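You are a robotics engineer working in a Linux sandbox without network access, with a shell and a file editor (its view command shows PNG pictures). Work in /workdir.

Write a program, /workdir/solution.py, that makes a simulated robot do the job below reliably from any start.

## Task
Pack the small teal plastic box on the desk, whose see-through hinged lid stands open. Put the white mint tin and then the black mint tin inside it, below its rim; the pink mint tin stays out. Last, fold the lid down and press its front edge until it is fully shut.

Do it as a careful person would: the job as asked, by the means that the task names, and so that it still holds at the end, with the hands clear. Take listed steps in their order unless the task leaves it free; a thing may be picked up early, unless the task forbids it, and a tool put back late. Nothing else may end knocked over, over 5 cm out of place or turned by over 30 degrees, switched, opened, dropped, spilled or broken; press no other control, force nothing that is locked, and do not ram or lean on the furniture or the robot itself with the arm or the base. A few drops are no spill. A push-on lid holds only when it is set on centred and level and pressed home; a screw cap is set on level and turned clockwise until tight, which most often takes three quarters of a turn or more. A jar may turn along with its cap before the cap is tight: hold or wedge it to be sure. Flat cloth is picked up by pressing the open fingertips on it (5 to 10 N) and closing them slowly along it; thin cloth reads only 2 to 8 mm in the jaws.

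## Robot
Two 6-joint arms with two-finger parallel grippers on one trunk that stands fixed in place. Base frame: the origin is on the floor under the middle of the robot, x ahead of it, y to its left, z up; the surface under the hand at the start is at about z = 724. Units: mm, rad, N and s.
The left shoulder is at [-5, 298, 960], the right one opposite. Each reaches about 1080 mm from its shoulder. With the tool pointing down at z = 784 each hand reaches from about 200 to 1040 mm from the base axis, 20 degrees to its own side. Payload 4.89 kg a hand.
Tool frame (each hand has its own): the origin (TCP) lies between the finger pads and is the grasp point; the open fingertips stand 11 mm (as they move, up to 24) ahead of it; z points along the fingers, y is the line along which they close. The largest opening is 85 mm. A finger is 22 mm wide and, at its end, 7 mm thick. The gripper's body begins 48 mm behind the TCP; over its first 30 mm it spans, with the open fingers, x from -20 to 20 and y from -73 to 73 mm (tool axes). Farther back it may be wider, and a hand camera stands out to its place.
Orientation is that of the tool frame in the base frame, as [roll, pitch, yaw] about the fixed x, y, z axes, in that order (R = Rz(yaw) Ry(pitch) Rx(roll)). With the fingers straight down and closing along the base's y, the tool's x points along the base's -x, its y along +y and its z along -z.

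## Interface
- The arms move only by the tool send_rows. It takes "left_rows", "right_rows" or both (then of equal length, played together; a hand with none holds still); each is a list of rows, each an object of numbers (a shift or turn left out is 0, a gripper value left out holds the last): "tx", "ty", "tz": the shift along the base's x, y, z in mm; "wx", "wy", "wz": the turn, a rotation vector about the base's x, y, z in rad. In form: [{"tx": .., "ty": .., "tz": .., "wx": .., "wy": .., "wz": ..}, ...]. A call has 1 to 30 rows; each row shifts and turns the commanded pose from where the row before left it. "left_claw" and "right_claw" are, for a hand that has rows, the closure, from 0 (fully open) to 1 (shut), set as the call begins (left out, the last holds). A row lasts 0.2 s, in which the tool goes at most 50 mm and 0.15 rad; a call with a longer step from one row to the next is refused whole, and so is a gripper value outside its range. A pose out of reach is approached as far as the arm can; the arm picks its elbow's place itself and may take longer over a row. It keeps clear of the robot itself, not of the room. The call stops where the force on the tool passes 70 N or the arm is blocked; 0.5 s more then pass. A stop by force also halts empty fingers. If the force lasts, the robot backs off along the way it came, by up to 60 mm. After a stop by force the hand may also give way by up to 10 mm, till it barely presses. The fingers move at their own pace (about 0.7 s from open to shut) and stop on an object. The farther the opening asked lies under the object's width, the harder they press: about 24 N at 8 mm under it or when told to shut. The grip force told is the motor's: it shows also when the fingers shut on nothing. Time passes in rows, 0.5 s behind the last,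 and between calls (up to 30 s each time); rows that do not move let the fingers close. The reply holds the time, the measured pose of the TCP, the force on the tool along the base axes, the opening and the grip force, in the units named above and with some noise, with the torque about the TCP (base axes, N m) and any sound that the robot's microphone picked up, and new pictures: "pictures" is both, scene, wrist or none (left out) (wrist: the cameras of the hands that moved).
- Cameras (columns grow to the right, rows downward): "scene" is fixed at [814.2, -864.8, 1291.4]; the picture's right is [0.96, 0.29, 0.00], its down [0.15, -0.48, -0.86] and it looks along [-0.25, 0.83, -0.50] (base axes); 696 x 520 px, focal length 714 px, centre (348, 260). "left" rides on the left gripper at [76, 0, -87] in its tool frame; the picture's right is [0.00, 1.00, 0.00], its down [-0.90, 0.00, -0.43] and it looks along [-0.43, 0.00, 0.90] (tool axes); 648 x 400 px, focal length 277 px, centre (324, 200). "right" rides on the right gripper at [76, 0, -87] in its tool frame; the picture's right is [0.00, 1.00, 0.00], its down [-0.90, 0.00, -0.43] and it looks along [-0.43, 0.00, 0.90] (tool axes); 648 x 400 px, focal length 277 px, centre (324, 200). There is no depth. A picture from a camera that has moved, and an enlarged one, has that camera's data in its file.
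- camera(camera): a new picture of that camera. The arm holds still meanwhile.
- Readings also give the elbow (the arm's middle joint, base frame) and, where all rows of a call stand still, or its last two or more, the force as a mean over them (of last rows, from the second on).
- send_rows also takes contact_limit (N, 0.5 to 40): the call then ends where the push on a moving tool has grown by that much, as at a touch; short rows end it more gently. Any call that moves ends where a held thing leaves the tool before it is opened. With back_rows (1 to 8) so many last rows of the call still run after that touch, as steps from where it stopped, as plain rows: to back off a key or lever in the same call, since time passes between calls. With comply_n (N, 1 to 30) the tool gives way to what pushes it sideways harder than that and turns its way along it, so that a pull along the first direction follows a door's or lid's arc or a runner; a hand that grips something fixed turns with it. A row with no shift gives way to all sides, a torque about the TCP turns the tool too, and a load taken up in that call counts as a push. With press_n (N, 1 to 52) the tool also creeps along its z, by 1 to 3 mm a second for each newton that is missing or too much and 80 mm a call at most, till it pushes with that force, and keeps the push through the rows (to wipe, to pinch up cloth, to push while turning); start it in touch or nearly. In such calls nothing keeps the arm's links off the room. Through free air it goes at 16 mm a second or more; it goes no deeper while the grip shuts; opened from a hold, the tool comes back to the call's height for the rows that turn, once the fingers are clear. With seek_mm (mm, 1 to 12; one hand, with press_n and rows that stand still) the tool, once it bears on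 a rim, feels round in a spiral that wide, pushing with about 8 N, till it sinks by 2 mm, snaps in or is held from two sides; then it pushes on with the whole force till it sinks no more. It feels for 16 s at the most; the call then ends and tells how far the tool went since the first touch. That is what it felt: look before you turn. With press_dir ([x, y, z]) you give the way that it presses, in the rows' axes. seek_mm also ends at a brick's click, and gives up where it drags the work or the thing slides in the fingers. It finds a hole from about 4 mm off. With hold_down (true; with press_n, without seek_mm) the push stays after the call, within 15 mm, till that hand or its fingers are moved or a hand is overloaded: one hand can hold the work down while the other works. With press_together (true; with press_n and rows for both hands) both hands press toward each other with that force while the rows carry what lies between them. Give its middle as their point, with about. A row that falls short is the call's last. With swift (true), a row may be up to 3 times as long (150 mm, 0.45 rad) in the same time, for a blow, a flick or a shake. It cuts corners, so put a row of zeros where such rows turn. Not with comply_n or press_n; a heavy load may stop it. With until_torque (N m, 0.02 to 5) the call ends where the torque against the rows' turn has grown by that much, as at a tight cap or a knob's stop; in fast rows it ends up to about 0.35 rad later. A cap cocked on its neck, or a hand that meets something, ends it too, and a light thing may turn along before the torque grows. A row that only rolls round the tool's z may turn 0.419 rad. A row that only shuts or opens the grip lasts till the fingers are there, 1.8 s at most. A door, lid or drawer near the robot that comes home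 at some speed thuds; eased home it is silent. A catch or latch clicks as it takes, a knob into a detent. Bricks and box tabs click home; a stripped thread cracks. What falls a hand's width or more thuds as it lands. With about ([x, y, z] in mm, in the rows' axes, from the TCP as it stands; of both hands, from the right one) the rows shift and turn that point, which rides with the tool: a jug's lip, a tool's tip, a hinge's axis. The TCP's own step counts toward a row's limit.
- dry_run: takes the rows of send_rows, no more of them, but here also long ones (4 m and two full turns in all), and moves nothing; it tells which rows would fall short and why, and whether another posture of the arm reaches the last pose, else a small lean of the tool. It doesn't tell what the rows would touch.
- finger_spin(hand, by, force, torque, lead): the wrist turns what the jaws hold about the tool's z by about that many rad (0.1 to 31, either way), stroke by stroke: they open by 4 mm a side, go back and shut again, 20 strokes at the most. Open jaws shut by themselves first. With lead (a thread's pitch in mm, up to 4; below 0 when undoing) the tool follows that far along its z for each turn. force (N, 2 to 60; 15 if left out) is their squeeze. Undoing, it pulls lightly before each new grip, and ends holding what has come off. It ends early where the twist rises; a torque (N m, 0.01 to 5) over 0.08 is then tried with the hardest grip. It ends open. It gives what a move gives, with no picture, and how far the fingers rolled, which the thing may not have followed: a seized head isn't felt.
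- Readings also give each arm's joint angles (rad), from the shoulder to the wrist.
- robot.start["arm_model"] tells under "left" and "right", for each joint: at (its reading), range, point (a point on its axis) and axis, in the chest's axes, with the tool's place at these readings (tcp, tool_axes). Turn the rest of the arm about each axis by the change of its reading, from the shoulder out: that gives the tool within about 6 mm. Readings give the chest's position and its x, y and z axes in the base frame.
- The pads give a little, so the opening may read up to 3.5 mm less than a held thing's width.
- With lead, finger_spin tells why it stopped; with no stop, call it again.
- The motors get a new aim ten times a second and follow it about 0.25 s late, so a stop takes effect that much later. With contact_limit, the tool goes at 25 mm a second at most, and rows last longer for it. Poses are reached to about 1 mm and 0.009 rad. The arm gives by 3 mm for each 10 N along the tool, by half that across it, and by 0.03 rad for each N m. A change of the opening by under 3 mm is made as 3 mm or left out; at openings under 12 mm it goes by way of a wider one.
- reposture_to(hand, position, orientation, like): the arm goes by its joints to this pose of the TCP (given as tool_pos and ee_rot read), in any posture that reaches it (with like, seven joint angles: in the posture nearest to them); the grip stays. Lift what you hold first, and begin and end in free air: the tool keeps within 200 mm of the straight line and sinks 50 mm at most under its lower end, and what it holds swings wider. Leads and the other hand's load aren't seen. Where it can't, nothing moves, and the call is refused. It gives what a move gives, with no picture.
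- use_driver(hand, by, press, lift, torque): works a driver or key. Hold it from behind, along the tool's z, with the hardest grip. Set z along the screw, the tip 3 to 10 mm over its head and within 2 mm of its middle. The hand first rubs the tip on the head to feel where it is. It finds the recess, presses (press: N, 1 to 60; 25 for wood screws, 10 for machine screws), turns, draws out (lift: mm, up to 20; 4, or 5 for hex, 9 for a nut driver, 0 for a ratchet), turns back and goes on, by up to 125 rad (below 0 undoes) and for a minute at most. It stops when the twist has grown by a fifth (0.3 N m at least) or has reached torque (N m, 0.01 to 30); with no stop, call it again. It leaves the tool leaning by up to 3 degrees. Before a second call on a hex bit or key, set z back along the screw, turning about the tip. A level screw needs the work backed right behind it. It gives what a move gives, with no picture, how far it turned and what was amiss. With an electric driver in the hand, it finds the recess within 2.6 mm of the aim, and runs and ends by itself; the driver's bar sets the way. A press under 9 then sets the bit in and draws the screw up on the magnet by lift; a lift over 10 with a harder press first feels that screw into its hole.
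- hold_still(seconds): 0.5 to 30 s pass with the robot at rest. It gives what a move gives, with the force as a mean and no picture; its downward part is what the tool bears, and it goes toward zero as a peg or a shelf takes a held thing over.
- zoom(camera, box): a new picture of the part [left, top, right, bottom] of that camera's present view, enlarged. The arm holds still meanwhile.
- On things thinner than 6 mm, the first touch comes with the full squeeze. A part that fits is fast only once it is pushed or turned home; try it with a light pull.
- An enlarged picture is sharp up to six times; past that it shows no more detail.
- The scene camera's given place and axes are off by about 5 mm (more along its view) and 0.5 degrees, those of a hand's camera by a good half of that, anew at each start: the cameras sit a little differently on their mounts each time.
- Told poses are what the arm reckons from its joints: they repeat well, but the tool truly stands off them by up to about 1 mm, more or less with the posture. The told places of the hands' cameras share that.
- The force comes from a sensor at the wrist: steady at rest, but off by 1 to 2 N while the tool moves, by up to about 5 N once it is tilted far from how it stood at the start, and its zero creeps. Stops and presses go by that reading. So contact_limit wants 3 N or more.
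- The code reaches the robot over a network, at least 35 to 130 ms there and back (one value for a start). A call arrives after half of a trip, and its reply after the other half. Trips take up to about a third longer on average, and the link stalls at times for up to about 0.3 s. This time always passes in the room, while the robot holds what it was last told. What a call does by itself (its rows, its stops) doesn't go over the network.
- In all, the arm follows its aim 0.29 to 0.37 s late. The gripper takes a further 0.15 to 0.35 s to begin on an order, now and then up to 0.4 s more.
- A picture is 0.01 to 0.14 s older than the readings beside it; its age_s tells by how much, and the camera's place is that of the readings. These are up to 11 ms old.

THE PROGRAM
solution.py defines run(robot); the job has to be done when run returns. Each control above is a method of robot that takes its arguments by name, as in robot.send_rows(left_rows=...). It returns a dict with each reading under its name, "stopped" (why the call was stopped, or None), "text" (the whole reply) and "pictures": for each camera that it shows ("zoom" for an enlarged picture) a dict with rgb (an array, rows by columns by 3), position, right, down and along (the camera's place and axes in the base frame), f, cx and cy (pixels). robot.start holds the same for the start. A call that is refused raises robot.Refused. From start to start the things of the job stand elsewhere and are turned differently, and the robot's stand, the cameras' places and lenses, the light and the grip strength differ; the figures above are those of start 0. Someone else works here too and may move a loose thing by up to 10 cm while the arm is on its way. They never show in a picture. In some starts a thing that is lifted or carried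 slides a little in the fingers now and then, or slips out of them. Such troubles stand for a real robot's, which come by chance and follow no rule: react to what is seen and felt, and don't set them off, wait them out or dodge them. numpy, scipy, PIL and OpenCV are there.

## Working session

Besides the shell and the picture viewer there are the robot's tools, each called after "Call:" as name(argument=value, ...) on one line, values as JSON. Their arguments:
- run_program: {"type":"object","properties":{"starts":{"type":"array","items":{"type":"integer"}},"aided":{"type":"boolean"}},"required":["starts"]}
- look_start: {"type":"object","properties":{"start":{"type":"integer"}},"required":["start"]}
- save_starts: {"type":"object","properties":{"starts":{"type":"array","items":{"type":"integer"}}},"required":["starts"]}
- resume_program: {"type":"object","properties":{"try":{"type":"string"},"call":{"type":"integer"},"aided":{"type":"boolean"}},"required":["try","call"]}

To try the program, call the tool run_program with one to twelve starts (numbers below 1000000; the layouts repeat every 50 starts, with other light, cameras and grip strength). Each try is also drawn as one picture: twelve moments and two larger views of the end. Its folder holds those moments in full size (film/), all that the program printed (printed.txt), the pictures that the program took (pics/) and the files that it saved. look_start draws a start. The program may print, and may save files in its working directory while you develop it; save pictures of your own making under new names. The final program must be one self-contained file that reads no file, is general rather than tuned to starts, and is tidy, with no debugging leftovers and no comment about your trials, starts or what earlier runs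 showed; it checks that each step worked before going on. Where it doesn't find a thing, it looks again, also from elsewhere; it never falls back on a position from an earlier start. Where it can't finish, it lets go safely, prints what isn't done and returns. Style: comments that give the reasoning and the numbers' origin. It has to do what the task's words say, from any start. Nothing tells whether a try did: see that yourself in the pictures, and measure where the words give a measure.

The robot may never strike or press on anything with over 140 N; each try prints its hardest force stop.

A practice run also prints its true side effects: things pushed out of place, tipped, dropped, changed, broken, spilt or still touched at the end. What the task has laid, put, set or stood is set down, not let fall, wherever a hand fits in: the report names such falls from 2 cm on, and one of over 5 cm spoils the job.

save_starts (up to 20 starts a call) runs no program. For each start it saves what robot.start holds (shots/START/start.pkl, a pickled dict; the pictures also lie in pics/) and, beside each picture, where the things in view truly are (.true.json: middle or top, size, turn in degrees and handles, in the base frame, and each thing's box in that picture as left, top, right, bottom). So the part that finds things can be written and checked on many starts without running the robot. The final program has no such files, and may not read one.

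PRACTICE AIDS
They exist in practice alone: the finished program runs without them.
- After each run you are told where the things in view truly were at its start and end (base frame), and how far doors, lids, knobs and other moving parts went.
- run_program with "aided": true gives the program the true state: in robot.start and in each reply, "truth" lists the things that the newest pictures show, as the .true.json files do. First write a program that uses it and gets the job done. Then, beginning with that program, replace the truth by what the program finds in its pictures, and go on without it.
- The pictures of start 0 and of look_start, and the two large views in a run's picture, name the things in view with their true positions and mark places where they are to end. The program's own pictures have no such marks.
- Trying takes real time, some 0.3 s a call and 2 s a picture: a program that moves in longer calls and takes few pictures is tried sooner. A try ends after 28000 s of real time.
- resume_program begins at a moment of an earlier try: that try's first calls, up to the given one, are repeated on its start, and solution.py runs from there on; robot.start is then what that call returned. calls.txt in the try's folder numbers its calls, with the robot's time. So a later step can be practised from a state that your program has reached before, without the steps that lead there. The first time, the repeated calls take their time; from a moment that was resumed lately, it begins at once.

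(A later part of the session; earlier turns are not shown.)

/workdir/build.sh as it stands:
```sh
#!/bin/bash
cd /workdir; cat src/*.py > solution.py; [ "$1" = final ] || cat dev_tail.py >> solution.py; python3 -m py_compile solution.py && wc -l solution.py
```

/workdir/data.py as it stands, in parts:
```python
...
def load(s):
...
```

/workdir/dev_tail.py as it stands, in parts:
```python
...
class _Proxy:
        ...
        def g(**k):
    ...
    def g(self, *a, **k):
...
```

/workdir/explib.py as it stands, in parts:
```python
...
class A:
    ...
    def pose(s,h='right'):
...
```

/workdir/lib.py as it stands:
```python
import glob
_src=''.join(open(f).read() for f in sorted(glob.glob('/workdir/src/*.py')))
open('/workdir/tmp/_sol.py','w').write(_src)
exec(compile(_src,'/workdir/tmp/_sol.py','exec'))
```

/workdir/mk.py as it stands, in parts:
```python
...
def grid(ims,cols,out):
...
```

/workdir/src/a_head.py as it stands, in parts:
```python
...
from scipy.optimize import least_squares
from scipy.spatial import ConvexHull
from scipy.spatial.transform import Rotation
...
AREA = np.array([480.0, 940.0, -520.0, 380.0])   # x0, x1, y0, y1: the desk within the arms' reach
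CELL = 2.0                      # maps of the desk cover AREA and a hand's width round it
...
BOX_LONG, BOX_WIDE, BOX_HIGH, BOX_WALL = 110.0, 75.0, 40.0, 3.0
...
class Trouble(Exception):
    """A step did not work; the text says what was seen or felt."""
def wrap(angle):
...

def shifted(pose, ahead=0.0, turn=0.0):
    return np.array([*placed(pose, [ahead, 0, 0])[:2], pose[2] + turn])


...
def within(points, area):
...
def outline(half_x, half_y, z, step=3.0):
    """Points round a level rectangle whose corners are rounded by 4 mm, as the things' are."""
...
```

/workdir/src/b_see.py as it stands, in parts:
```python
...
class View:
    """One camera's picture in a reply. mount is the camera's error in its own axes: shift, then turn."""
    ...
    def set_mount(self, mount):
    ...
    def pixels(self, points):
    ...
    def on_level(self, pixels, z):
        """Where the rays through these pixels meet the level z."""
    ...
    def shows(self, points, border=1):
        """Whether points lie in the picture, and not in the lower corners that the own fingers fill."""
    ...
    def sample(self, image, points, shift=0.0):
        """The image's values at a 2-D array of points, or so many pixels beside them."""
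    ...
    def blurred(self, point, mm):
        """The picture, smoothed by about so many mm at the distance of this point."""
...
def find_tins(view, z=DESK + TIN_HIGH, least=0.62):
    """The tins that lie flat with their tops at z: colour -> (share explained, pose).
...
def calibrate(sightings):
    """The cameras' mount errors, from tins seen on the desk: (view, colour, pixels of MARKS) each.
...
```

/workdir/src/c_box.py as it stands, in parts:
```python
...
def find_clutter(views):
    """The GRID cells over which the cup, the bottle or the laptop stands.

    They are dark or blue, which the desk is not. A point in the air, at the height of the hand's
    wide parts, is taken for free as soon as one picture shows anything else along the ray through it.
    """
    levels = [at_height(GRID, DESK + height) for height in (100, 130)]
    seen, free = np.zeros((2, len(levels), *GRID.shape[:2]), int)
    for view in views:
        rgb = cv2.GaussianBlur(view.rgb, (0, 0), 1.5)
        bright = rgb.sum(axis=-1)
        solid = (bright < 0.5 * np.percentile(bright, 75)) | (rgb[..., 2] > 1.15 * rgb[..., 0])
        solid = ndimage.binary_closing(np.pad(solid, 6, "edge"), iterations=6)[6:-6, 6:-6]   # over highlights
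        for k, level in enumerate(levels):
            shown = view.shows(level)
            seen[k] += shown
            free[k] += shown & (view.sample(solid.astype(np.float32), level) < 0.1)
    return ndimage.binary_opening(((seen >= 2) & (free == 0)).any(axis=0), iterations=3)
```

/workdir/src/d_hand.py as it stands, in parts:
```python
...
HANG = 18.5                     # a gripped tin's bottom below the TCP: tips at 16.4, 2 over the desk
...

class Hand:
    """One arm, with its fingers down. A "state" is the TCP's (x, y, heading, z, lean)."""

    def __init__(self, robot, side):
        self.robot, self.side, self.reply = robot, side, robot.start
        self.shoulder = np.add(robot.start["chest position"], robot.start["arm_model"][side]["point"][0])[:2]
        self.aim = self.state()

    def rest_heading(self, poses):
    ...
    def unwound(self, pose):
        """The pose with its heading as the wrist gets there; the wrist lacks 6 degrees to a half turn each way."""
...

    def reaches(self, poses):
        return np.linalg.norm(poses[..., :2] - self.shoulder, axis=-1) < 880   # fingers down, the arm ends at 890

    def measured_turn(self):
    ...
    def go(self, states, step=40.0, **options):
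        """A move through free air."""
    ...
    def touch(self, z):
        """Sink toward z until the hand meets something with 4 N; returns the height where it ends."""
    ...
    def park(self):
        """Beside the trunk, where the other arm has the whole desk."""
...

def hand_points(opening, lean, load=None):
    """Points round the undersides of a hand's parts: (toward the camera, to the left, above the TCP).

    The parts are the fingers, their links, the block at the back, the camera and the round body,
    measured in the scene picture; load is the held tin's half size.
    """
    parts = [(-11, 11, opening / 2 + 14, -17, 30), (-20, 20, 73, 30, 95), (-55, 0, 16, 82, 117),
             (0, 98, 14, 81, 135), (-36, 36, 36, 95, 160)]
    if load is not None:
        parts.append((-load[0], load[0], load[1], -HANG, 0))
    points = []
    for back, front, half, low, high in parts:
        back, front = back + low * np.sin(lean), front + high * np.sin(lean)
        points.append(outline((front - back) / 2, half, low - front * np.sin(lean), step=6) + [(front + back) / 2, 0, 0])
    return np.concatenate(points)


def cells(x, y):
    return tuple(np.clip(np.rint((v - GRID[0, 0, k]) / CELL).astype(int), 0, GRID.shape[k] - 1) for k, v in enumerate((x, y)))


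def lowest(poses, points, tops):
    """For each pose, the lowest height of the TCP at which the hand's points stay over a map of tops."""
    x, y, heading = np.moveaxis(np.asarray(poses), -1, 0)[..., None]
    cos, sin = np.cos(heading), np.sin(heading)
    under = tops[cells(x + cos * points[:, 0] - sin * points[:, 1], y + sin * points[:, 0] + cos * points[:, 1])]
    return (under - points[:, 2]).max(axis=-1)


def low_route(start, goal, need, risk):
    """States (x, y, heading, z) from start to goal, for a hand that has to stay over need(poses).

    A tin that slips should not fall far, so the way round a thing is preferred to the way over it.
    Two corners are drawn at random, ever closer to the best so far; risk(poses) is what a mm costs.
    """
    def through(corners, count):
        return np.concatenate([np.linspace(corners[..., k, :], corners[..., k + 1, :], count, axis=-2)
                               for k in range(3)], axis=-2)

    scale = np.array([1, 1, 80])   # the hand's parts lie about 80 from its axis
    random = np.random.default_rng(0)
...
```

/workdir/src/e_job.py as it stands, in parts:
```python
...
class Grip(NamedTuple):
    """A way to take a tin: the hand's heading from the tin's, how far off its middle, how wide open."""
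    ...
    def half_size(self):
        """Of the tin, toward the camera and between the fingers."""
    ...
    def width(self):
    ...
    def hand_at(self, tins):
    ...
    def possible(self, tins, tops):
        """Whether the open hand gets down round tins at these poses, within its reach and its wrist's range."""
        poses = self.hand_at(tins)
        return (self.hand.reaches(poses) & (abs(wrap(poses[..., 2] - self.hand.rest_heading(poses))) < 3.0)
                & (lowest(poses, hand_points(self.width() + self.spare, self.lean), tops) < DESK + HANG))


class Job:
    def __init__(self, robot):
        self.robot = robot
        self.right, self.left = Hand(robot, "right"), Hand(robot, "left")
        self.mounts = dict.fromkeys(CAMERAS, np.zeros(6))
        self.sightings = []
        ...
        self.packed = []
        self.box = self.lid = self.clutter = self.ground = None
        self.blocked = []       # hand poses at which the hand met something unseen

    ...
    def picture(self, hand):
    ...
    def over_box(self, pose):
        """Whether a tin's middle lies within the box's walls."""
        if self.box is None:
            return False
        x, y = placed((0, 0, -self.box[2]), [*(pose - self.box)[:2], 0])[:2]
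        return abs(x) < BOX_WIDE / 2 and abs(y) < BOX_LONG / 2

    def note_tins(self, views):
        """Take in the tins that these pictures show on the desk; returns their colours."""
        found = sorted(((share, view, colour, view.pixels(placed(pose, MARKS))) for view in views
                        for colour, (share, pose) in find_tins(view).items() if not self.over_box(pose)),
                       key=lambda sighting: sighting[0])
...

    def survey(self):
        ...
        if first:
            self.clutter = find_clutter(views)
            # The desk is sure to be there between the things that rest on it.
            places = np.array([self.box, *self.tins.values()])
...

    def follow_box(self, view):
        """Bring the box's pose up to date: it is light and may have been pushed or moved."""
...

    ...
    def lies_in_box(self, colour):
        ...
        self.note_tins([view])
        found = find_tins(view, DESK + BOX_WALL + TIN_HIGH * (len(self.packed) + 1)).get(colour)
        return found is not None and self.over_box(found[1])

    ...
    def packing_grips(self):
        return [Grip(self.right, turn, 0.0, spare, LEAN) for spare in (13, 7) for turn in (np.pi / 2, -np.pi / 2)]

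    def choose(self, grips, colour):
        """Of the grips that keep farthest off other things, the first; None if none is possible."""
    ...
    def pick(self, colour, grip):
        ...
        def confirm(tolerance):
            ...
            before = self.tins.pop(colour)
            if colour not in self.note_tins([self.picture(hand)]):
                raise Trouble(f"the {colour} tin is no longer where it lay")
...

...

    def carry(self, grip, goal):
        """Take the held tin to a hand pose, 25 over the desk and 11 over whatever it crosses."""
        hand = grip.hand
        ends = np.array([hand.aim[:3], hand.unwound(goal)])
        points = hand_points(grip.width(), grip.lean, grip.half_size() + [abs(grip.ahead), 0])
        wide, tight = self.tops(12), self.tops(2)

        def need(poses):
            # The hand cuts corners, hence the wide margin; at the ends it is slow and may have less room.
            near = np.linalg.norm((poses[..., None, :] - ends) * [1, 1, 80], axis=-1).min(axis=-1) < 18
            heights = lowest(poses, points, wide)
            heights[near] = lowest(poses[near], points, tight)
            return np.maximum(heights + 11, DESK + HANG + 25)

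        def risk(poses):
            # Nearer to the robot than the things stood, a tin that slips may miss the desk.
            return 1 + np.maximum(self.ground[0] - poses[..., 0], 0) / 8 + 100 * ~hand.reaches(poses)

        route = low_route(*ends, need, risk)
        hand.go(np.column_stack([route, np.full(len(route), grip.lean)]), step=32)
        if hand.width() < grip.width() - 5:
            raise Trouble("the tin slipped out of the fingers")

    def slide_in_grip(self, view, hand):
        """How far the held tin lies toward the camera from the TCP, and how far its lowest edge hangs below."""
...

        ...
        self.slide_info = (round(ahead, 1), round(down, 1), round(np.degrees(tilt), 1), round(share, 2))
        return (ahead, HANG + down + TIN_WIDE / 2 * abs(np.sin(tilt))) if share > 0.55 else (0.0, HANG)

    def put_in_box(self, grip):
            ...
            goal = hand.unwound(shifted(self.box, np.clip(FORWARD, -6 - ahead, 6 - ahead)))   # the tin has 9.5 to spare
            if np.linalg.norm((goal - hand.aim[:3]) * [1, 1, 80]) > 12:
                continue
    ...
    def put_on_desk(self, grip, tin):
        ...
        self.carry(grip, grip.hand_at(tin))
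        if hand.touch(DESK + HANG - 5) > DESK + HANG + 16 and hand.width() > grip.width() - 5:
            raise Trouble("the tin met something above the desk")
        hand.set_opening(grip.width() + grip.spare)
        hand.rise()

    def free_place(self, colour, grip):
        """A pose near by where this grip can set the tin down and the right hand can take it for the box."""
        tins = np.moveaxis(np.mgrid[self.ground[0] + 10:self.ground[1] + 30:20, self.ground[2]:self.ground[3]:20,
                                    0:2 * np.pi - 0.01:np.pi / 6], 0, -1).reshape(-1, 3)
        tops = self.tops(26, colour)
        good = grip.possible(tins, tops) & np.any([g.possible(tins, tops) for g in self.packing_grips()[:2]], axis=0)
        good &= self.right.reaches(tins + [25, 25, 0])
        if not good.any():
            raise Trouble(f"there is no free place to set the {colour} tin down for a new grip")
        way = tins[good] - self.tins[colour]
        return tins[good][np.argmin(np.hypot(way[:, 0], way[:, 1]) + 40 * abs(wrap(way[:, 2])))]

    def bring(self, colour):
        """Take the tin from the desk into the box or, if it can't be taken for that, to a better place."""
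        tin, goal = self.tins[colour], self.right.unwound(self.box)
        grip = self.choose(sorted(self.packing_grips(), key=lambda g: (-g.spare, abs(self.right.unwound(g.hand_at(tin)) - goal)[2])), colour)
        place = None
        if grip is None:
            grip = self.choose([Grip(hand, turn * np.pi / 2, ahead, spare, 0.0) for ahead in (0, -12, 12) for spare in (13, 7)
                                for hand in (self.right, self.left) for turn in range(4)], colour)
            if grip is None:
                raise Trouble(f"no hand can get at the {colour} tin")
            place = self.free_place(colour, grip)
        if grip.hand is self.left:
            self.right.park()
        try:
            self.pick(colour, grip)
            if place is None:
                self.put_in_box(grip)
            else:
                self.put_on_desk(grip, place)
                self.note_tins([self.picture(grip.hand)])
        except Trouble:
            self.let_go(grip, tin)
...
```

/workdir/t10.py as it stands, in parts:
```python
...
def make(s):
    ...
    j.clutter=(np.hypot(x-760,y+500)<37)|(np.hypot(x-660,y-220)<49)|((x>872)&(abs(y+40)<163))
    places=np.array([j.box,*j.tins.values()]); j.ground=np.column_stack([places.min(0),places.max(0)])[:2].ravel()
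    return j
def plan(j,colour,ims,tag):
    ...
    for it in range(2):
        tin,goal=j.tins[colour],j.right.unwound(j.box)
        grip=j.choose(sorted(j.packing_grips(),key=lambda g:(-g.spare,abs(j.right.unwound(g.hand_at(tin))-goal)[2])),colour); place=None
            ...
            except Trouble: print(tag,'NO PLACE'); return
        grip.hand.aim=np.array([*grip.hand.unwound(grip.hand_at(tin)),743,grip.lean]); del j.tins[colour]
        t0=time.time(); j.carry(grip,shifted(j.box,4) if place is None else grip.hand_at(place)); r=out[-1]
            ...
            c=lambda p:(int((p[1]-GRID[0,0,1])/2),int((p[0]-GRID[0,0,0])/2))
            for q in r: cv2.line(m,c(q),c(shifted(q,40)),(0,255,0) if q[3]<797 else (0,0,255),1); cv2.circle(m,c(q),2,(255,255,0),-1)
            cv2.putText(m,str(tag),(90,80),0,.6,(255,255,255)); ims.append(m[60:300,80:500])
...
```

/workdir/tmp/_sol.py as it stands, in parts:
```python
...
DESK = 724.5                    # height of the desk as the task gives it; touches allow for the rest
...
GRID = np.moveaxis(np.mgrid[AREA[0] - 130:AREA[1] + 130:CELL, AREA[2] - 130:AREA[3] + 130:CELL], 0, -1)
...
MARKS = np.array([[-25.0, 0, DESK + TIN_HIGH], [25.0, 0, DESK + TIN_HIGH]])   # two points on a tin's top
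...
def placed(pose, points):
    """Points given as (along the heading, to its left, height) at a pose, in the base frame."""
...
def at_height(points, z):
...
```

View /workdir/tmp/a.png

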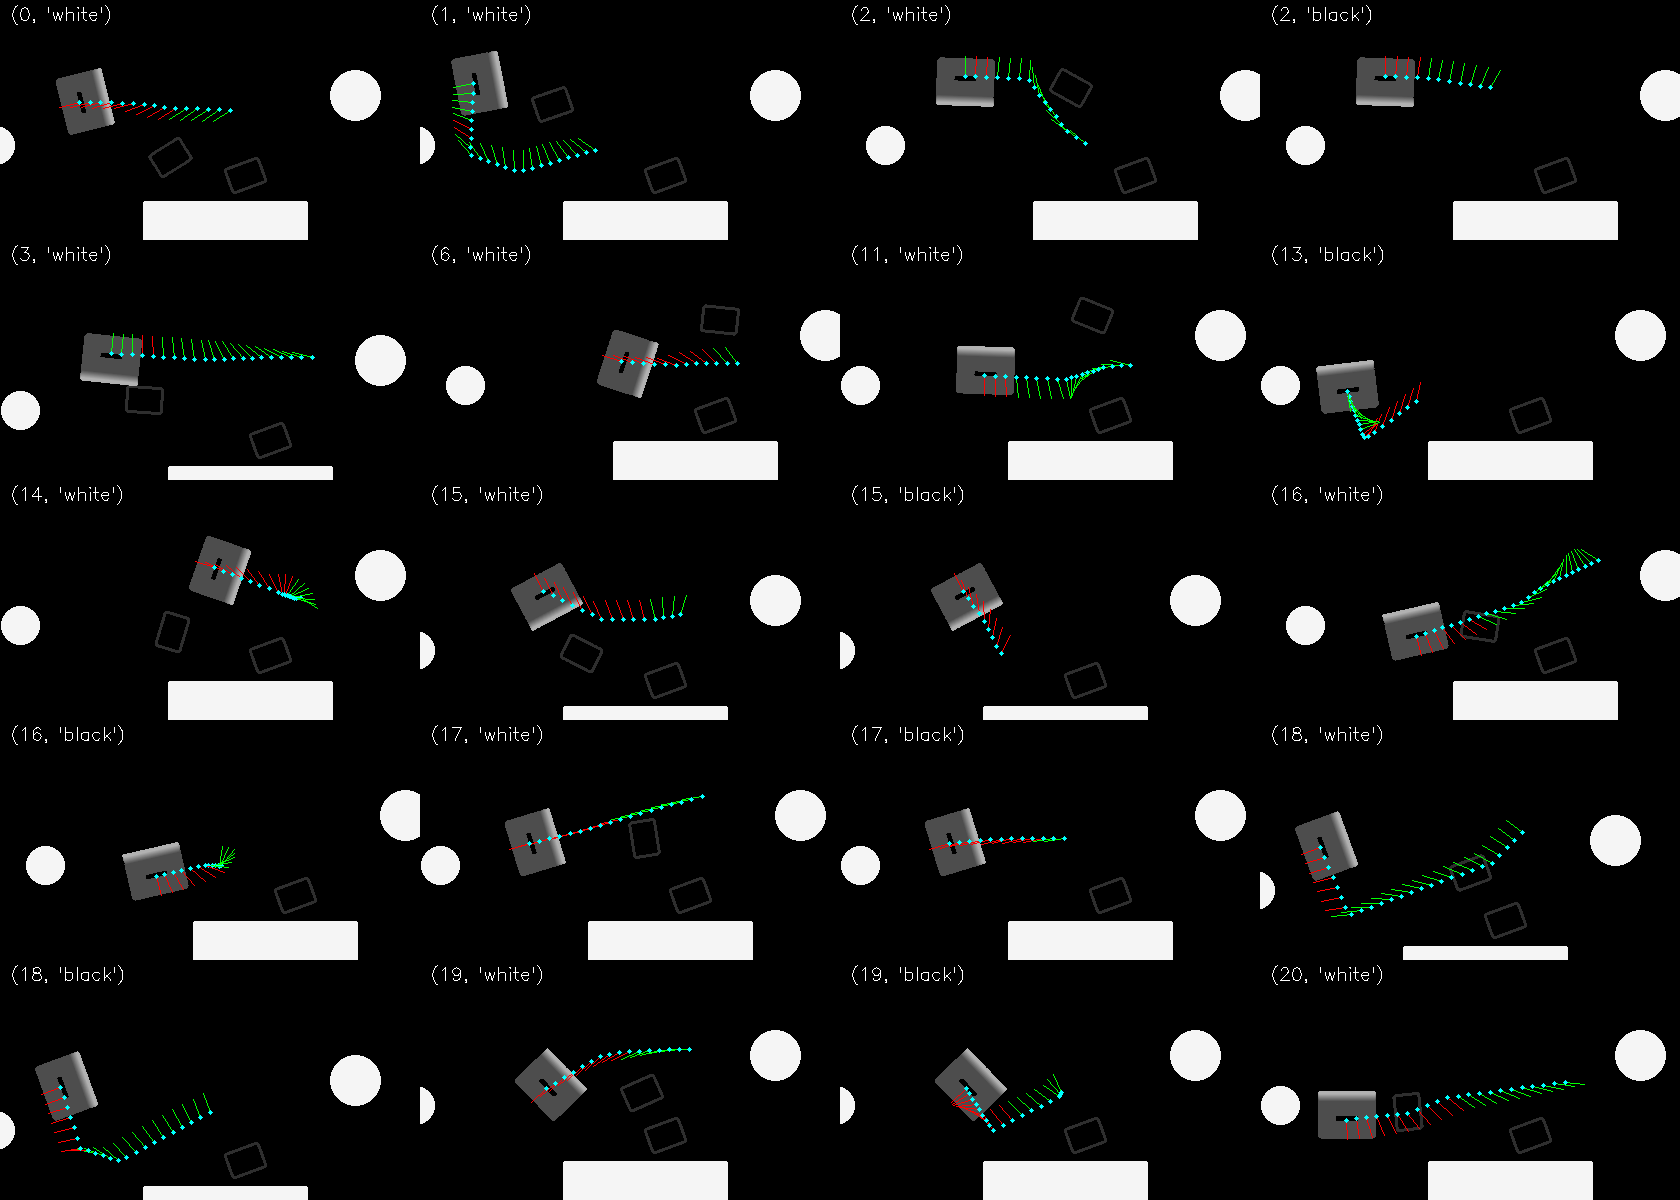

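```bash
cd /workdir && cat > t11.py <<'E'
from lib import *; import pickle,glob; from mk import grid
LL=pickle.load(open('tmp/layouts.pkl','rb'))
def desk_map(views,places):
    level=at_height(GRID,DESK); steps=[]
    for view in views:
        flat=np.log(view.sample(view.blurred(view.on_level(view.middle,DESK),1.0),level).sum(axis=-1)+10)
        step=cv2.morphologyEx(flat,cv2.MORPH_GRADIENT,np.ones((3,3)))
        steps.append(np.where(view.shows(level,4),step,np.nan))
    med=np.ma.median(np.ma.masked_invalid(steps),axis=0).filled(1)
    return med
ims=[]
for f in sorted(glob.glob('runs/006*/rec.pkl'))+['runs/008_start0/rec.pkl']:
    s=int(f.split('start')[1].split('/')[0]); d=pickle.load(open(f,'rb'))
    if '006' in f:
        V=[View(dict(pictures=dict(right=r['pic'])),'right',np.zeros(6)) for r in d[:4]]
        S=[(v,c,v.pixels(placed(p,MARKS))) for v in V for c,(_,p) in find_tins(v).items()]; m=calibrate(S)['right']
        for v in V: v.set_mount(m)
    else: V=[View(r,'right',d['mounts']['right']) for n,r in d['rec'][1:7]]
    med=desk_map(V,None)
    ims.append(cv2.applyColorMap(np.clip(med*1000,0,255).astype(np.uint8),cv2.COLORMAP_JET))
grid(ims,3,'tmp/a.png')
E
python3 t11.py
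```

```text
(no output)
```

View /workdir/tmp/a.png

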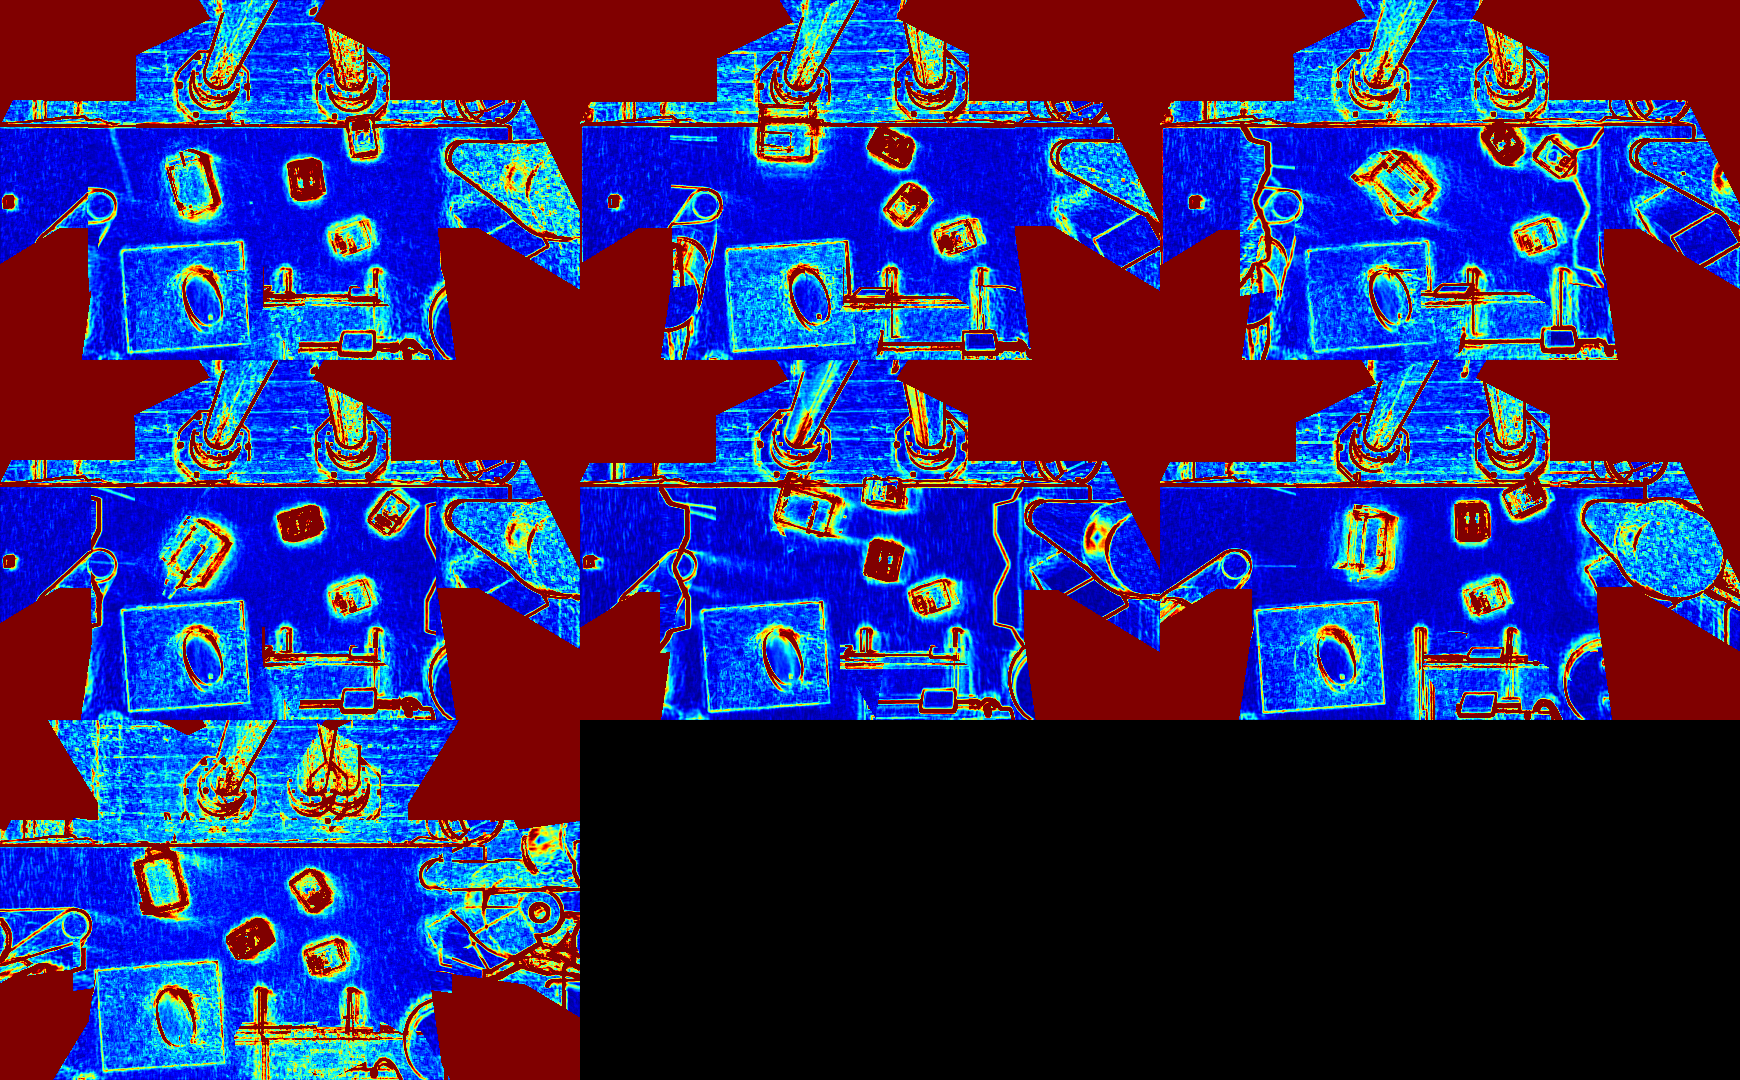

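```bash
cd /workdir && python3 - <<'E'
p='/workdir/src/a_head.py'; s=open(p).read()
s=s.replace("from scipy.spatial import ConvexHull","from scipy.sparse import coo_matrix\nfrom scipy.sparse.csgraph import dijkstra\nfrom scipy.spatial import ConvexHull")
s=s.replace('''def shifted(pose''','''def offset(pose, other):
    """Where another pose's place lies from a pose: along its heading, and to its left."""
    return placed((0, 0, -pose[2]), [other[0] - pose[0], other[1] - pose[1], 0])[:2]


def shifted(pose''')
open(p,'w').write(s)

p='/workdir/src/c_box.py'; s=open(p).read()
s=s.replace('''    return ndimage.binary_opening(((seen >= 2) & (free == 0)).any(axis=0), iterations=3)
''','''    cells = ndimage.binary_opening(((seen >= 2) & (free == 0)).any(axis=0), iterations=3)
    return ndimage.binary_closing(cells, iterations=12) | cells   # pale trims leave notches


def find_room(views, places):
    """For each GRID cell, how far the bare desk extends round it; 0 where it isn't bare desk.

    The desk is the smooth patch that lies among the things' places. Its edge, and the edges of what
    lies on it, change the brightness by 15 % and more within 4 mm; its grain by 5 %.
    """
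    level = at_height(GRID, DESK)
    steps = [cv2.morphologyEx(np.log(view.sample(view.blurred(view.on_level(view.middle, DESK), 1.0), level).sum(axis=-1) + 10),
                              cv2.MORPH_GRADIENT, np.ones((3, 3))) for view in views]
    step = np.ma.median(np.ma.array(steps, mask=[~view.shows(level, 4) for view in views]), axis=0).filled(1)
    room = CELL * ndimage.distance_transform_edt(step < 0.14)
    patches = ndimage.label(room > 12)[0]
    among = patches[within(GRID, np.column_stack([places.min(axis=0), places.max(axis=0)])[:2].ravel())]
    return room * (patches == 1 + np.argmax(np.bincount(among, minlength=2)[1:]))
''').replace("    cells = nd","    tall = nd").replace("closing(cells, iterations=12) | cells","closing(tall, iterations=12) | tall")
open(p,'w').write(s)

p='/workdir/src/d_hand.py'; s=open(p).read()
a=s.index("def hand_points"); 
s=s[:a]+'''def hand_points(opening, lean, load=None):
    """Points round the undersides of a hand's parts: (toward the camera, to the left, above the TCP).

    The parts are the fingers, their links, the block at the back, the camera and the round body,
    as (back, front, half width, bottom, top) from the scene picture; load is a held tin's half size.
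    """
    parts = [(-11, 11, opening / 2 + 14, -17, 30), (-20, 20, 73, 30, 95), (-55, 0, 16, 82, 117),
             (0, 98, 14, 81, 135), (-36, 36, 36, 95, 160)]
    points = [] if load is None else [outline(*load, -HANG, step=6)]
    for back, front, half, bottom, top in parts:
        # A leaning part also hangs over what lies under its upper front edge.
        under = outline((front - back) / 2, half, bottom, step=6) + [(front + back) / 2, 0, 0]
        face = np.stack(np.meshgrid(front, np.linspace(-half, half, 5), np.linspace(bottom, top, 3)[1:]), axis=-1)
        points.append(Rotation.from_euler("y", lean).apply(np.concatenate([under, face.reshape(-1, 3)])))
    return np.concatenate(points)


def cells(x, y):
    return tuple(np.clip(np.rint((v - GRID[0, 0, k]) / CELL).astype(int), 0, GRID.shape[k] - 1) for k, v in enumerate((x, y)))


def lowest(poses, points, tops):
    """For each pose, the lowest height of the TCP at which the hand's points stay over a map of tops."""
    x, y, heading = np.moveaxis(np.asarray(poses), -1, 0)[..., None]
    cos, sin = np.cos(heading), np.sin(heading)
    under = tops[cells(x + cos * points[:, 0] - sin * points[:, 1], y + sin * points[:, 0] + cos * points[:, 1])]
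    return (under - points[:, 2]).max(axis=-1)


def cheapest_route(start, goal, toll):
    """Poses from start to goal; toll(poses) is what a mm of the way costs there.

    The lattice lies along the goal's own axes, so that the narrow ways in past the lid are on it.
    """
    ahead, left = (15 * np.arange(min(v, 0) // 15 - 10, max(v, 0) // 15 + 11) for v in offset(goal, start))
    headings = np.linspace(start[2], goal[2], int(abs(goal[2] - start[2]) / 0.25) + 2)
    lattice = np.stack(np.meshgrid(ahead, left, headings, indexing="ij"), axis=-1)
    lattice[..., :2] = placed(goal, lattice)[..., :2]
    tolls, poses = np.ravel([toll(layer) for layer in lattice]), lattice.reshape(-1, 3)
    shape = lattice.shape[:3]
    near = np.argwhere(np.ones(shape))[:, None] + np.argwhere(np.ones((3, 3, 3))) - 1
    inside = np.all((near >= 0) & (near < shape), axis=-1)
    one, other = np.nonzero(inside)[0], np.ravel_multi_index(near[inside].T, shape)
    graph = coo_matrix(((apart(poses[one], poses[other]) + 0.01) * (tolls[one] + tolls[other]), (one, other)))
    nodes = [np.argmin(apart(poses, start))]
    before = dijkstra(graph, indices=np.argmin(apart(poses, goal)), return_predecessors=True)[1]
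    while before[nodes[-1]] >= 0:
        nodes.append(before[nodes[-1]])
    return np.vstack([start, poses[nodes[1:-1]], goal])


def with_heights(route, need):
    """States (x, y, heading, z) along a route, for a hand that has to stay over need(poses).

    It is high enough from a row before a thing to a row behind it, with ramps of 45 degrees.
    """
    run = np.append(0, np.cumsum(apart(route[1:], route[:-1]) + 1e-6))
    marks = np.linspace(0, run[-1], 5 * int(run[-1] / 22 + 1) + 1)   # a state at every fifth mark
    poses = np.column_stack([np.interp(marks, run, column) for column in route.T])
    needs = need(poses)
    heights = (needs - np.maximum(abs(marks[:, None] - marks) - 22, 0)).max(axis=1)
    return np.vstack([np.column_stack([poses, heights])[::5], [*poses[-1], needs[-1]]])


'''
s=s.replace('''class Hand:''','''def apart(poses, others):
    """How far a hand moves between poses; its parts lie about 80 from its axis."""
    return np.linalg.norm((poses - others) * [1, 1, 80], axis=-1)


class Hand:''')
open(p,'w').write(s)

p='/workdir/src/e_job.py'; s=open(p).read()
a=s.index("    def carry("); b=s.index("    def slide_in_grip")
s=s[:a]+'''    def carry(self, grip, goal):
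        """Take the held tin to a hand pose, 25 over the desk and 11 over whatever it crosses.

        A tin that slips should not fall far, nor miss the desk: the way round a thing is preferred
        to the way over it, and the way over the desk to the one past its front edge.
        """
        hand = grip.hand
        points = hand_points(grip.width(), grip.lean, grip.half_size() + [abs(grip.ahead), 0])
        tight, wide, low = self.tops(4), self.tops(16), DESK + HANG + 25
        edge = GRID[self.room > 0][:, 0].min(initial=AREA[1])

        def need(poses, tops=tight):
            return np.maximum(lowest(poses, points, tops) + 11, low)

        def toll(poses):
            return (1 + ((need(poses) - low) / 20) ** 2 + ((need(poses, wide) - low) / 30) ** 2
                    + np.maximum(edge + 25 - poses[..., 0], 0) / 4 + 1000 * ~hand.reaches(poses))

        route = with_heights(cheapest_route(hand.aim[:3], hand.unwound(goal), toll), need)
        hand.go(np.column_stack([route, np.full(len(route), grip.lean)]), step=32)
        if hand.width() < grip.width() - 5:
            raise Trouble("the tin slipped out of the fingers")

'''+s[b:]
a=s.index("    def free_place("); b=s.index("        if grip.hand is self.left:\n            self.right.park()")
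s=s[:a]+'''    def free_place(self, colour, grip):
        """A pose near by where this grip can set the tin down and the right hand can take it for the box."""
        spots = GRID[::8, ::8][self.room[::8, ::8] > 48]   # a tin's corners lie 43 from its middle
        tins = np.array([(*spot, turn) for spot in spots for turn in np.radians(np.arange(0, 360, 30))]).reshape(-1, 3)
        tins = tins[self.right.reaches(tins, spare=30)]
        for margin in (30, 18):
            tops = self.tops(margin, colour)
            good = grip.possible(tins, tops) & np.any([g.possible(tins, tops) for g in self.packing_grips()], axis=0)
            if good.any():
                way = tins[good] - self.tins[colour]
                return tins[good][np.argmin(np.hypot(way[:, 0], way[:, 1]) + 40 * abs(wrap(way[:, 2])))]
        raise Trouble(f"there is no free place to set the {colour} tin down for a new grip")

    def plan(self, colour):
        """The grip for a tin, and the place for a new grip if it can't go straight into the box (else None)."""
        tin, goal = self.tins[colour], self.right.unwound(self.box)
        grips = sorted(self.packing_grips(), key=lambda g: (-g.spare, abs(self.right.unwound(g.hand_at(tin)) - goal)[2]))
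        if grip := self.choose(grips, colour):
            return grip, None
        # Behind the lid, the hand has to lean away from it or take the tin by its long sides, off the middle.
        grips = [Grip(hand, turn * np.pi / 2, ahead, spare, np.radians(lean))
                 for ahead, lean in ((0, 0), (0, 15), (8, 15), (8, 25)) for spare in (11, 6)
                 for hand in (self.right, self.left) for turn in range(4)]
        if grip := self.choose(grips, colour):
            return grip, self.free_place(colour, grip)
        del self.tins[colour]
        raise Trouble(f"no hand can get at the {colour} tin")

    def bring(self, colour):
        """Take the tin from the desk into the box or, if it can't be taken for that, to a better place."""
        tin = self.tins[colour]
        grip, place = self.plan(colour)
'''+s[b:]
s=s.replace("for spare in (13, 7) for turn in (np.pi / 2","for spare in (11, 6) for turn in (np.pi / 2")
s=s.replace("self.clutter = self.ground = None","self.clutter = self.room = None")
a=s.index("            # The desk is sure"); b=s.index("    def follow_box")
s=s[:a]+"            self.room = find_room(close, np.array([self.box, *self.tins.values()]))\n\n"+s[b:]
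s=s.replace('''        if self.box is None:
            return False
        x, y = placed((0, 0, -self.box[2]), [*(pose - self.box)[:2], 0])[:2]
        return abs(x) < BOX_WIDE / 2 and abs(y) < BOX_LONG / 2
''','''        return self.box is not None and np.all(abs(offset(self.box, pose)) < [BOX_WIDE / 2, BOX_LONG / 2])
''')
s=s.replace("if np.linalg.norm((goal - hand.aim[:3]) * [1, 1, 80]) > 12:","if apart(goal, hand.aim[:3]) > 12:")
s=s.replace("if share > 0.55 else","if share > 0.5 else")
s=s.replace("def note_tins(self, views):","def note_tins(self, views, **options):").replace("find_tins(view).items() if not","find_tins(view, **options).items() if not")
s=s.replace("if colour not in self.note_tins([self.picture(hand)]):","if colour not in self.note_tins([self.picture(hand)], least=0.5):")
s=s.replace("(len(self.packed) + 1)).get(colour)","(len(self.packed) + 1), least=0.5).get(colour)")
s=s.replace('''        if hand.touch(DESK + HANG - 5) > DESK + HANG + 16 and hand.width() > grip.width() - 5:
            raise Trouble("the tin met something above the desk")
''','''        if not -6 < hand.touch(DESK + HANG - 9) - DESK - HANG < 16 and hand.width() > grip.width() - 5:
            raise Trouble("the tin doesn't come to rest at the desk's height")
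''')
open(p,'w').write(s)
p='/workdir/src/d_hand.py'; s=open(p).read()
s=s.replace('''    def reaches(self, poses):
        return np.linalg.norm(poses[..., :2] - self.shoulder, axis=-1) < 880   # fingers down, the arm ends at 890
''','''    def reaches(self, poses, lean=0.0, spare=10):
        """With the fingers down the arm ends 890 from its first axis; the wrist is 245 behind the TCP."""
        wrist = poses[..., :2] + 245 * np.sin(lean) * np.stack([np.cos(poses[..., 2]), np.sin(poses[..., 2])], axis=-1)
        return np.linalg.norm(wrist - self.shoulder, axis=-1) < 890 - spare
''')
open(p,'w').write(s)
p='/workdir/src/e_job.py'; s=open(p).read()
s=s.replace("self.hand.reaches(poses) &","self.hand.reaches(poses, self.lean) &").replace("~hand.reaches(poses))","~hand.reaches(poses, grip.lean))")
open(p,'w').write(s)

s=open('/workdir/t10.py').read()
s=s.replace("    places=np.array([j.box,*j.tins.values()]); j.ground=np.column_stack([places.min(0),places.max(0)])[:2].ravel()\n",
"""    bare=(x>600)&(x<830)&(np.hypot(x-760,y+500)>40)&(y<150)&(np.hypot(*(GRID-j.box[:2]).transpose(2,0,1))>70)
    for t in j.tins.values(): bare&=np.hypot(*(GRID-t[:2]).transpose(2,0,1))>42
    j.room=2*ndimage.distance_transform_edt(bare); j.room*=j.room>12; j.ground=[600+L['off'][0]+25]
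""")
a=s.index("        tin,goal=j.tins"); b=s.index("        grip.hand.aim=")
s=s[:a]+"""        tin=j.tins[colour]
        try: grip,place=j.plan(colour)
        except Trouble as t: print(tag,'FAIL',t); return
"""+s[b:]
s=s.replace(">797 or",">806 or").replace("q[3]<797","q[3]<806")
open('/workdir/t10.py','w').write(s)
E
python3 t10.py
```

```text
(0, 'white') right [-1.6  0.  11.   0.1] place None from [ 6.9e+02 -3.0e+01  6.0e-01] len 447 rows 25 turn -0.4 maxz 831 minx 50 0.05
(3, 'black') right [ 1.6  8.  11.   0.4] place [ 734.  -106.     4.7] from [ 789.  -202.     4.6] len 120 rows 8 turn 0.1 maxz 878 minx 67 0.03
(14, 'white') right [-1.6  0.  11.   0.1] place None from [ 7.05e+02  1.11e+02 -6.00e-01] len 408 rows 22 turn 0.3 maxz 829 minx 21 0.04
(17, 'white') right [ 1.6  0.  11.   0.1] place None from [623.   74.    3.3] len 526 rows 27 turn 0.2 maxz 884 minx -2 0.04
(17, 'black') right [ 1.6  0.  11.   0.1] place None from [706.  -42.    3.3] len 366 rows 20 turn 0.1 maxz 884 minx 81 0.03
(19, 'white') right [-1.6  0.  11.   0.1] place None from [648.  49.   0.] len 357 rows 20 turn 0.8 maxz 831 minx 23 0.08
(23, 'white') left [ 0.  0. 11.  0.] place [702.   86.    3.1] from [779.  135.    3.1] len 96 rows 7 turn 0.0 maxz 768 minx 27 0.03
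(25, 'white') right [ 1.6  0.  11.   0.1] place None from [697.  110.    3.6] len 454 rows 25 turn -1.3 maxz 828 minx 6 0.15
(29, 'white') right [ 1.6  0.  11.   0.1] place None from [633.  -15.    4.4] len 446 rows 26 turn -0.7 maxz 827 minx 8 0.06
(31, 'black') right [ 0.   8.  11.   0.3] place [ 654.  -282.     2.6] from [ 694.  -201.     2.9] len 94 rows 7 turn -0.3 maxz 768 minx 22 0.03
(33, 'white') right [ 1.6  0.  11.   0.1] place None from [627.  127.    3.1] len 664 rows 34 turn 0.6 maxz 849 minx 2 0.07
(33, 'black') right [ 1.6  0.  11.   0.1] place None from [691.  -42.    3.6] len 315 rows 17 turn 0.2 maxz 855 minx 66 0.04
```

View /workdir/tmp/a.png

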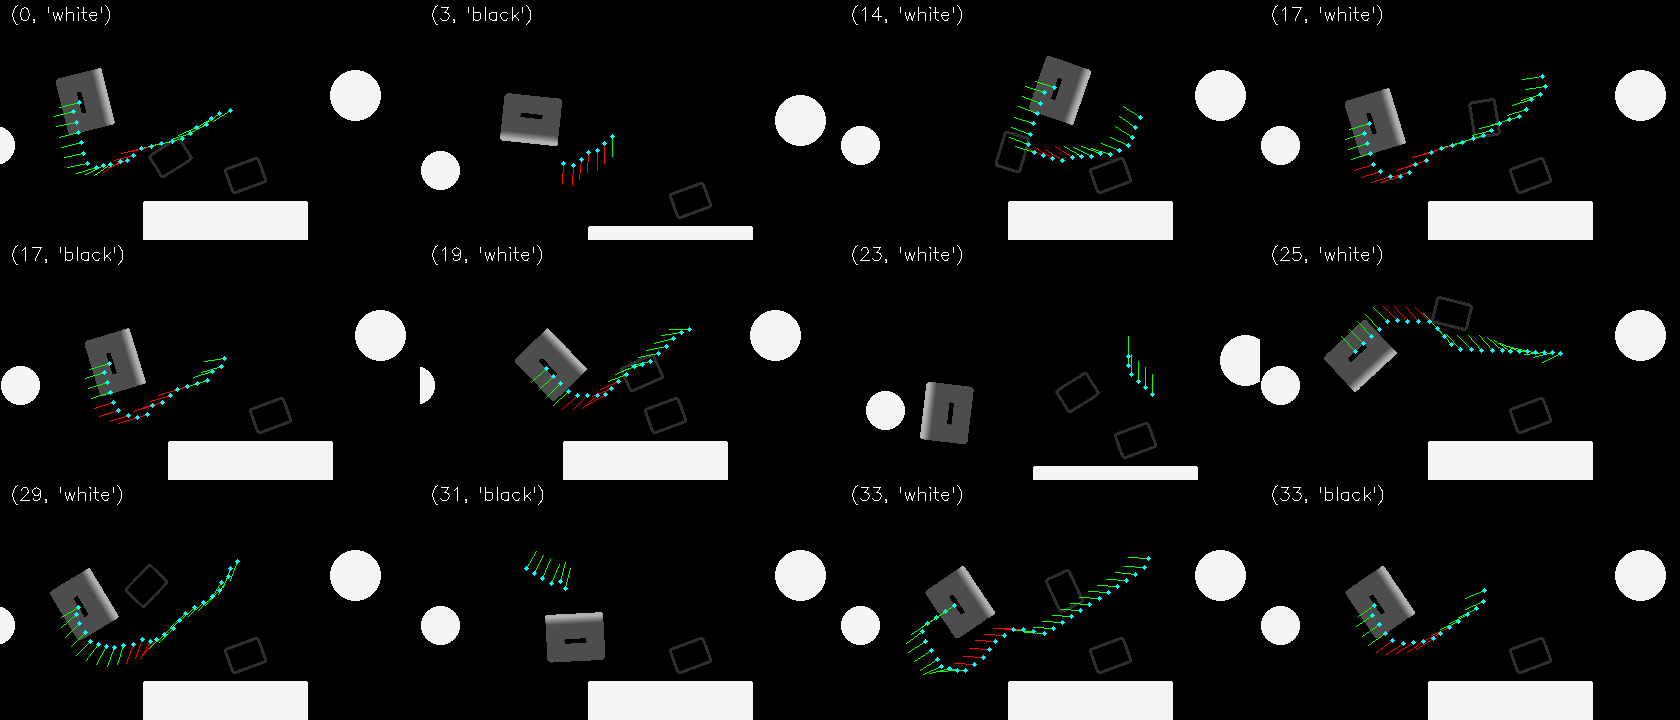

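```bash
cd /workdir && python3 - <<'E'
p='/workdir/src/e_job.py'; s=open(p).read()
s=s.replace("hand_points(grip.width(), grip.lean, grip.half_size() + [abs(grip.ahead), 0])","np.vstack([hand_points(grip.width(), grip.lean), outline(*grip.half_size(), -HANG, step=6) - [grip.ahead, 0, 0]])")
s=s.replace("self.tops(4), self.tops(16)","self.tops(4), self.tops(18)")
s=s.replace("((need(poses) - low) / 20) ** 2 + ((need(poses, wide) - low) / 30) ** 2","((need(poses) - low) / 14) ** 2 + ((need(poses, wide) - low) / 14) ** 2")
s=s.replace("np.maximum(edge + 25 - poses[..., 0], 0) / 4","np.maximum(edge + 25 - poses[..., 0], 0) / 3")
open(p,'w').write(s)
p='/workdir/src/d_hand.py'; s=open(p).read()
s=s.replace("def hand_points(opening, lean, load=None):","def hand_points(opening, lean):").replace("from the scene picture; load is a held tin's half size.","from the scene picture.")
s=s.replace("    points = [] if load is None else [outline(*load, -HANG, step=6)]\n","    points = []\n")
s=s.replace('''    needs = need(poses)
''','''    needs = need(poses)
    needs[:5] = needs[5]   # where it starts the hand is free, even if the tin lies under the lid's overhang
''')
open(p,'w').write(s)
E
python3 t10.py; ./build.sh
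```

```text
(0, 'white') right [-1.6  0.  11.   0.1] place None from [ 6.9e+02 -3.0e+01  6.0e-01] len 455 rows 25 turn -0.4 maxz 831 minx 50 0.06
(3, 'black') right [ 1.6  8.  11.   0.4] place [ 734.  -106.     4.7] from [ 789.  -202.     4.6] len 120 rows 8 turn 0.1 maxz 835 minx 67 0.05
(6, 'white') right [ 1.6  0.  11.   0.1] place None from [716.  145.    2.2] len 369 rows 21 turn 0.6 maxz 794 minx -29 0.06
(14, 'white') right [-1.6  0.  11.   0.1] place None from [ 7.05e+02  1.11e+02 -6.00e-01] len 545 rows 29 turn 0.3 maxz 831 minx 12 0.04
(17, 'white') right [ 1.6  0.  11.   0.1] place None from [623.   74.    3.3] len 624 rows 32 turn 0.2 maxz 794 minx -77 0.04
(17, 'black') right [ 1.6  0.  11.   0.1] place None from [706.  -42.    3.3] len 506 rows 26 turn 0.1 maxz 794 minx -76 0.03
(19, 'white') right [-1.6  0.  11.   0.1] place None from [648.  49.   0.] len 778 rows 40 turn 0.8 maxz 794 minx -69 0.08
(23, 'white') left [ 0.  0. 11.  0.] place [702.   86.    3.1] from [779.  135.    3.1] len 96 rows 7 turn 0.0 maxz 768 minx 27 0.03
(29, 'white') right [ 1.6  0.  11.   0.1] place None from [633.  -15.    4.4] len 567 rows 31 turn -0.7 maxz 829 minx 8 0.06
(31, 'black') right [ 0.   8.  11.   0.3] place [ 654.  -282.     2.6] from [ 694.  -201.     2.9] len 95 rows 7 turn -0.3 maxz 768 minx 22 0.04
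(33, 'white') right [ 1.6  0.  11.   0.1] place None from [627.  127.    3.1] len 757 rows 38 turn 0.6 maxz 794 minx -78 0.08
(33, 'black') right [ 1.6  0.  11.   0.1] place None from [691.  -42.    3.6] len 560 rows 28 turn 0.2 maxz 794 minx -78 0.04
956 solution.py
```

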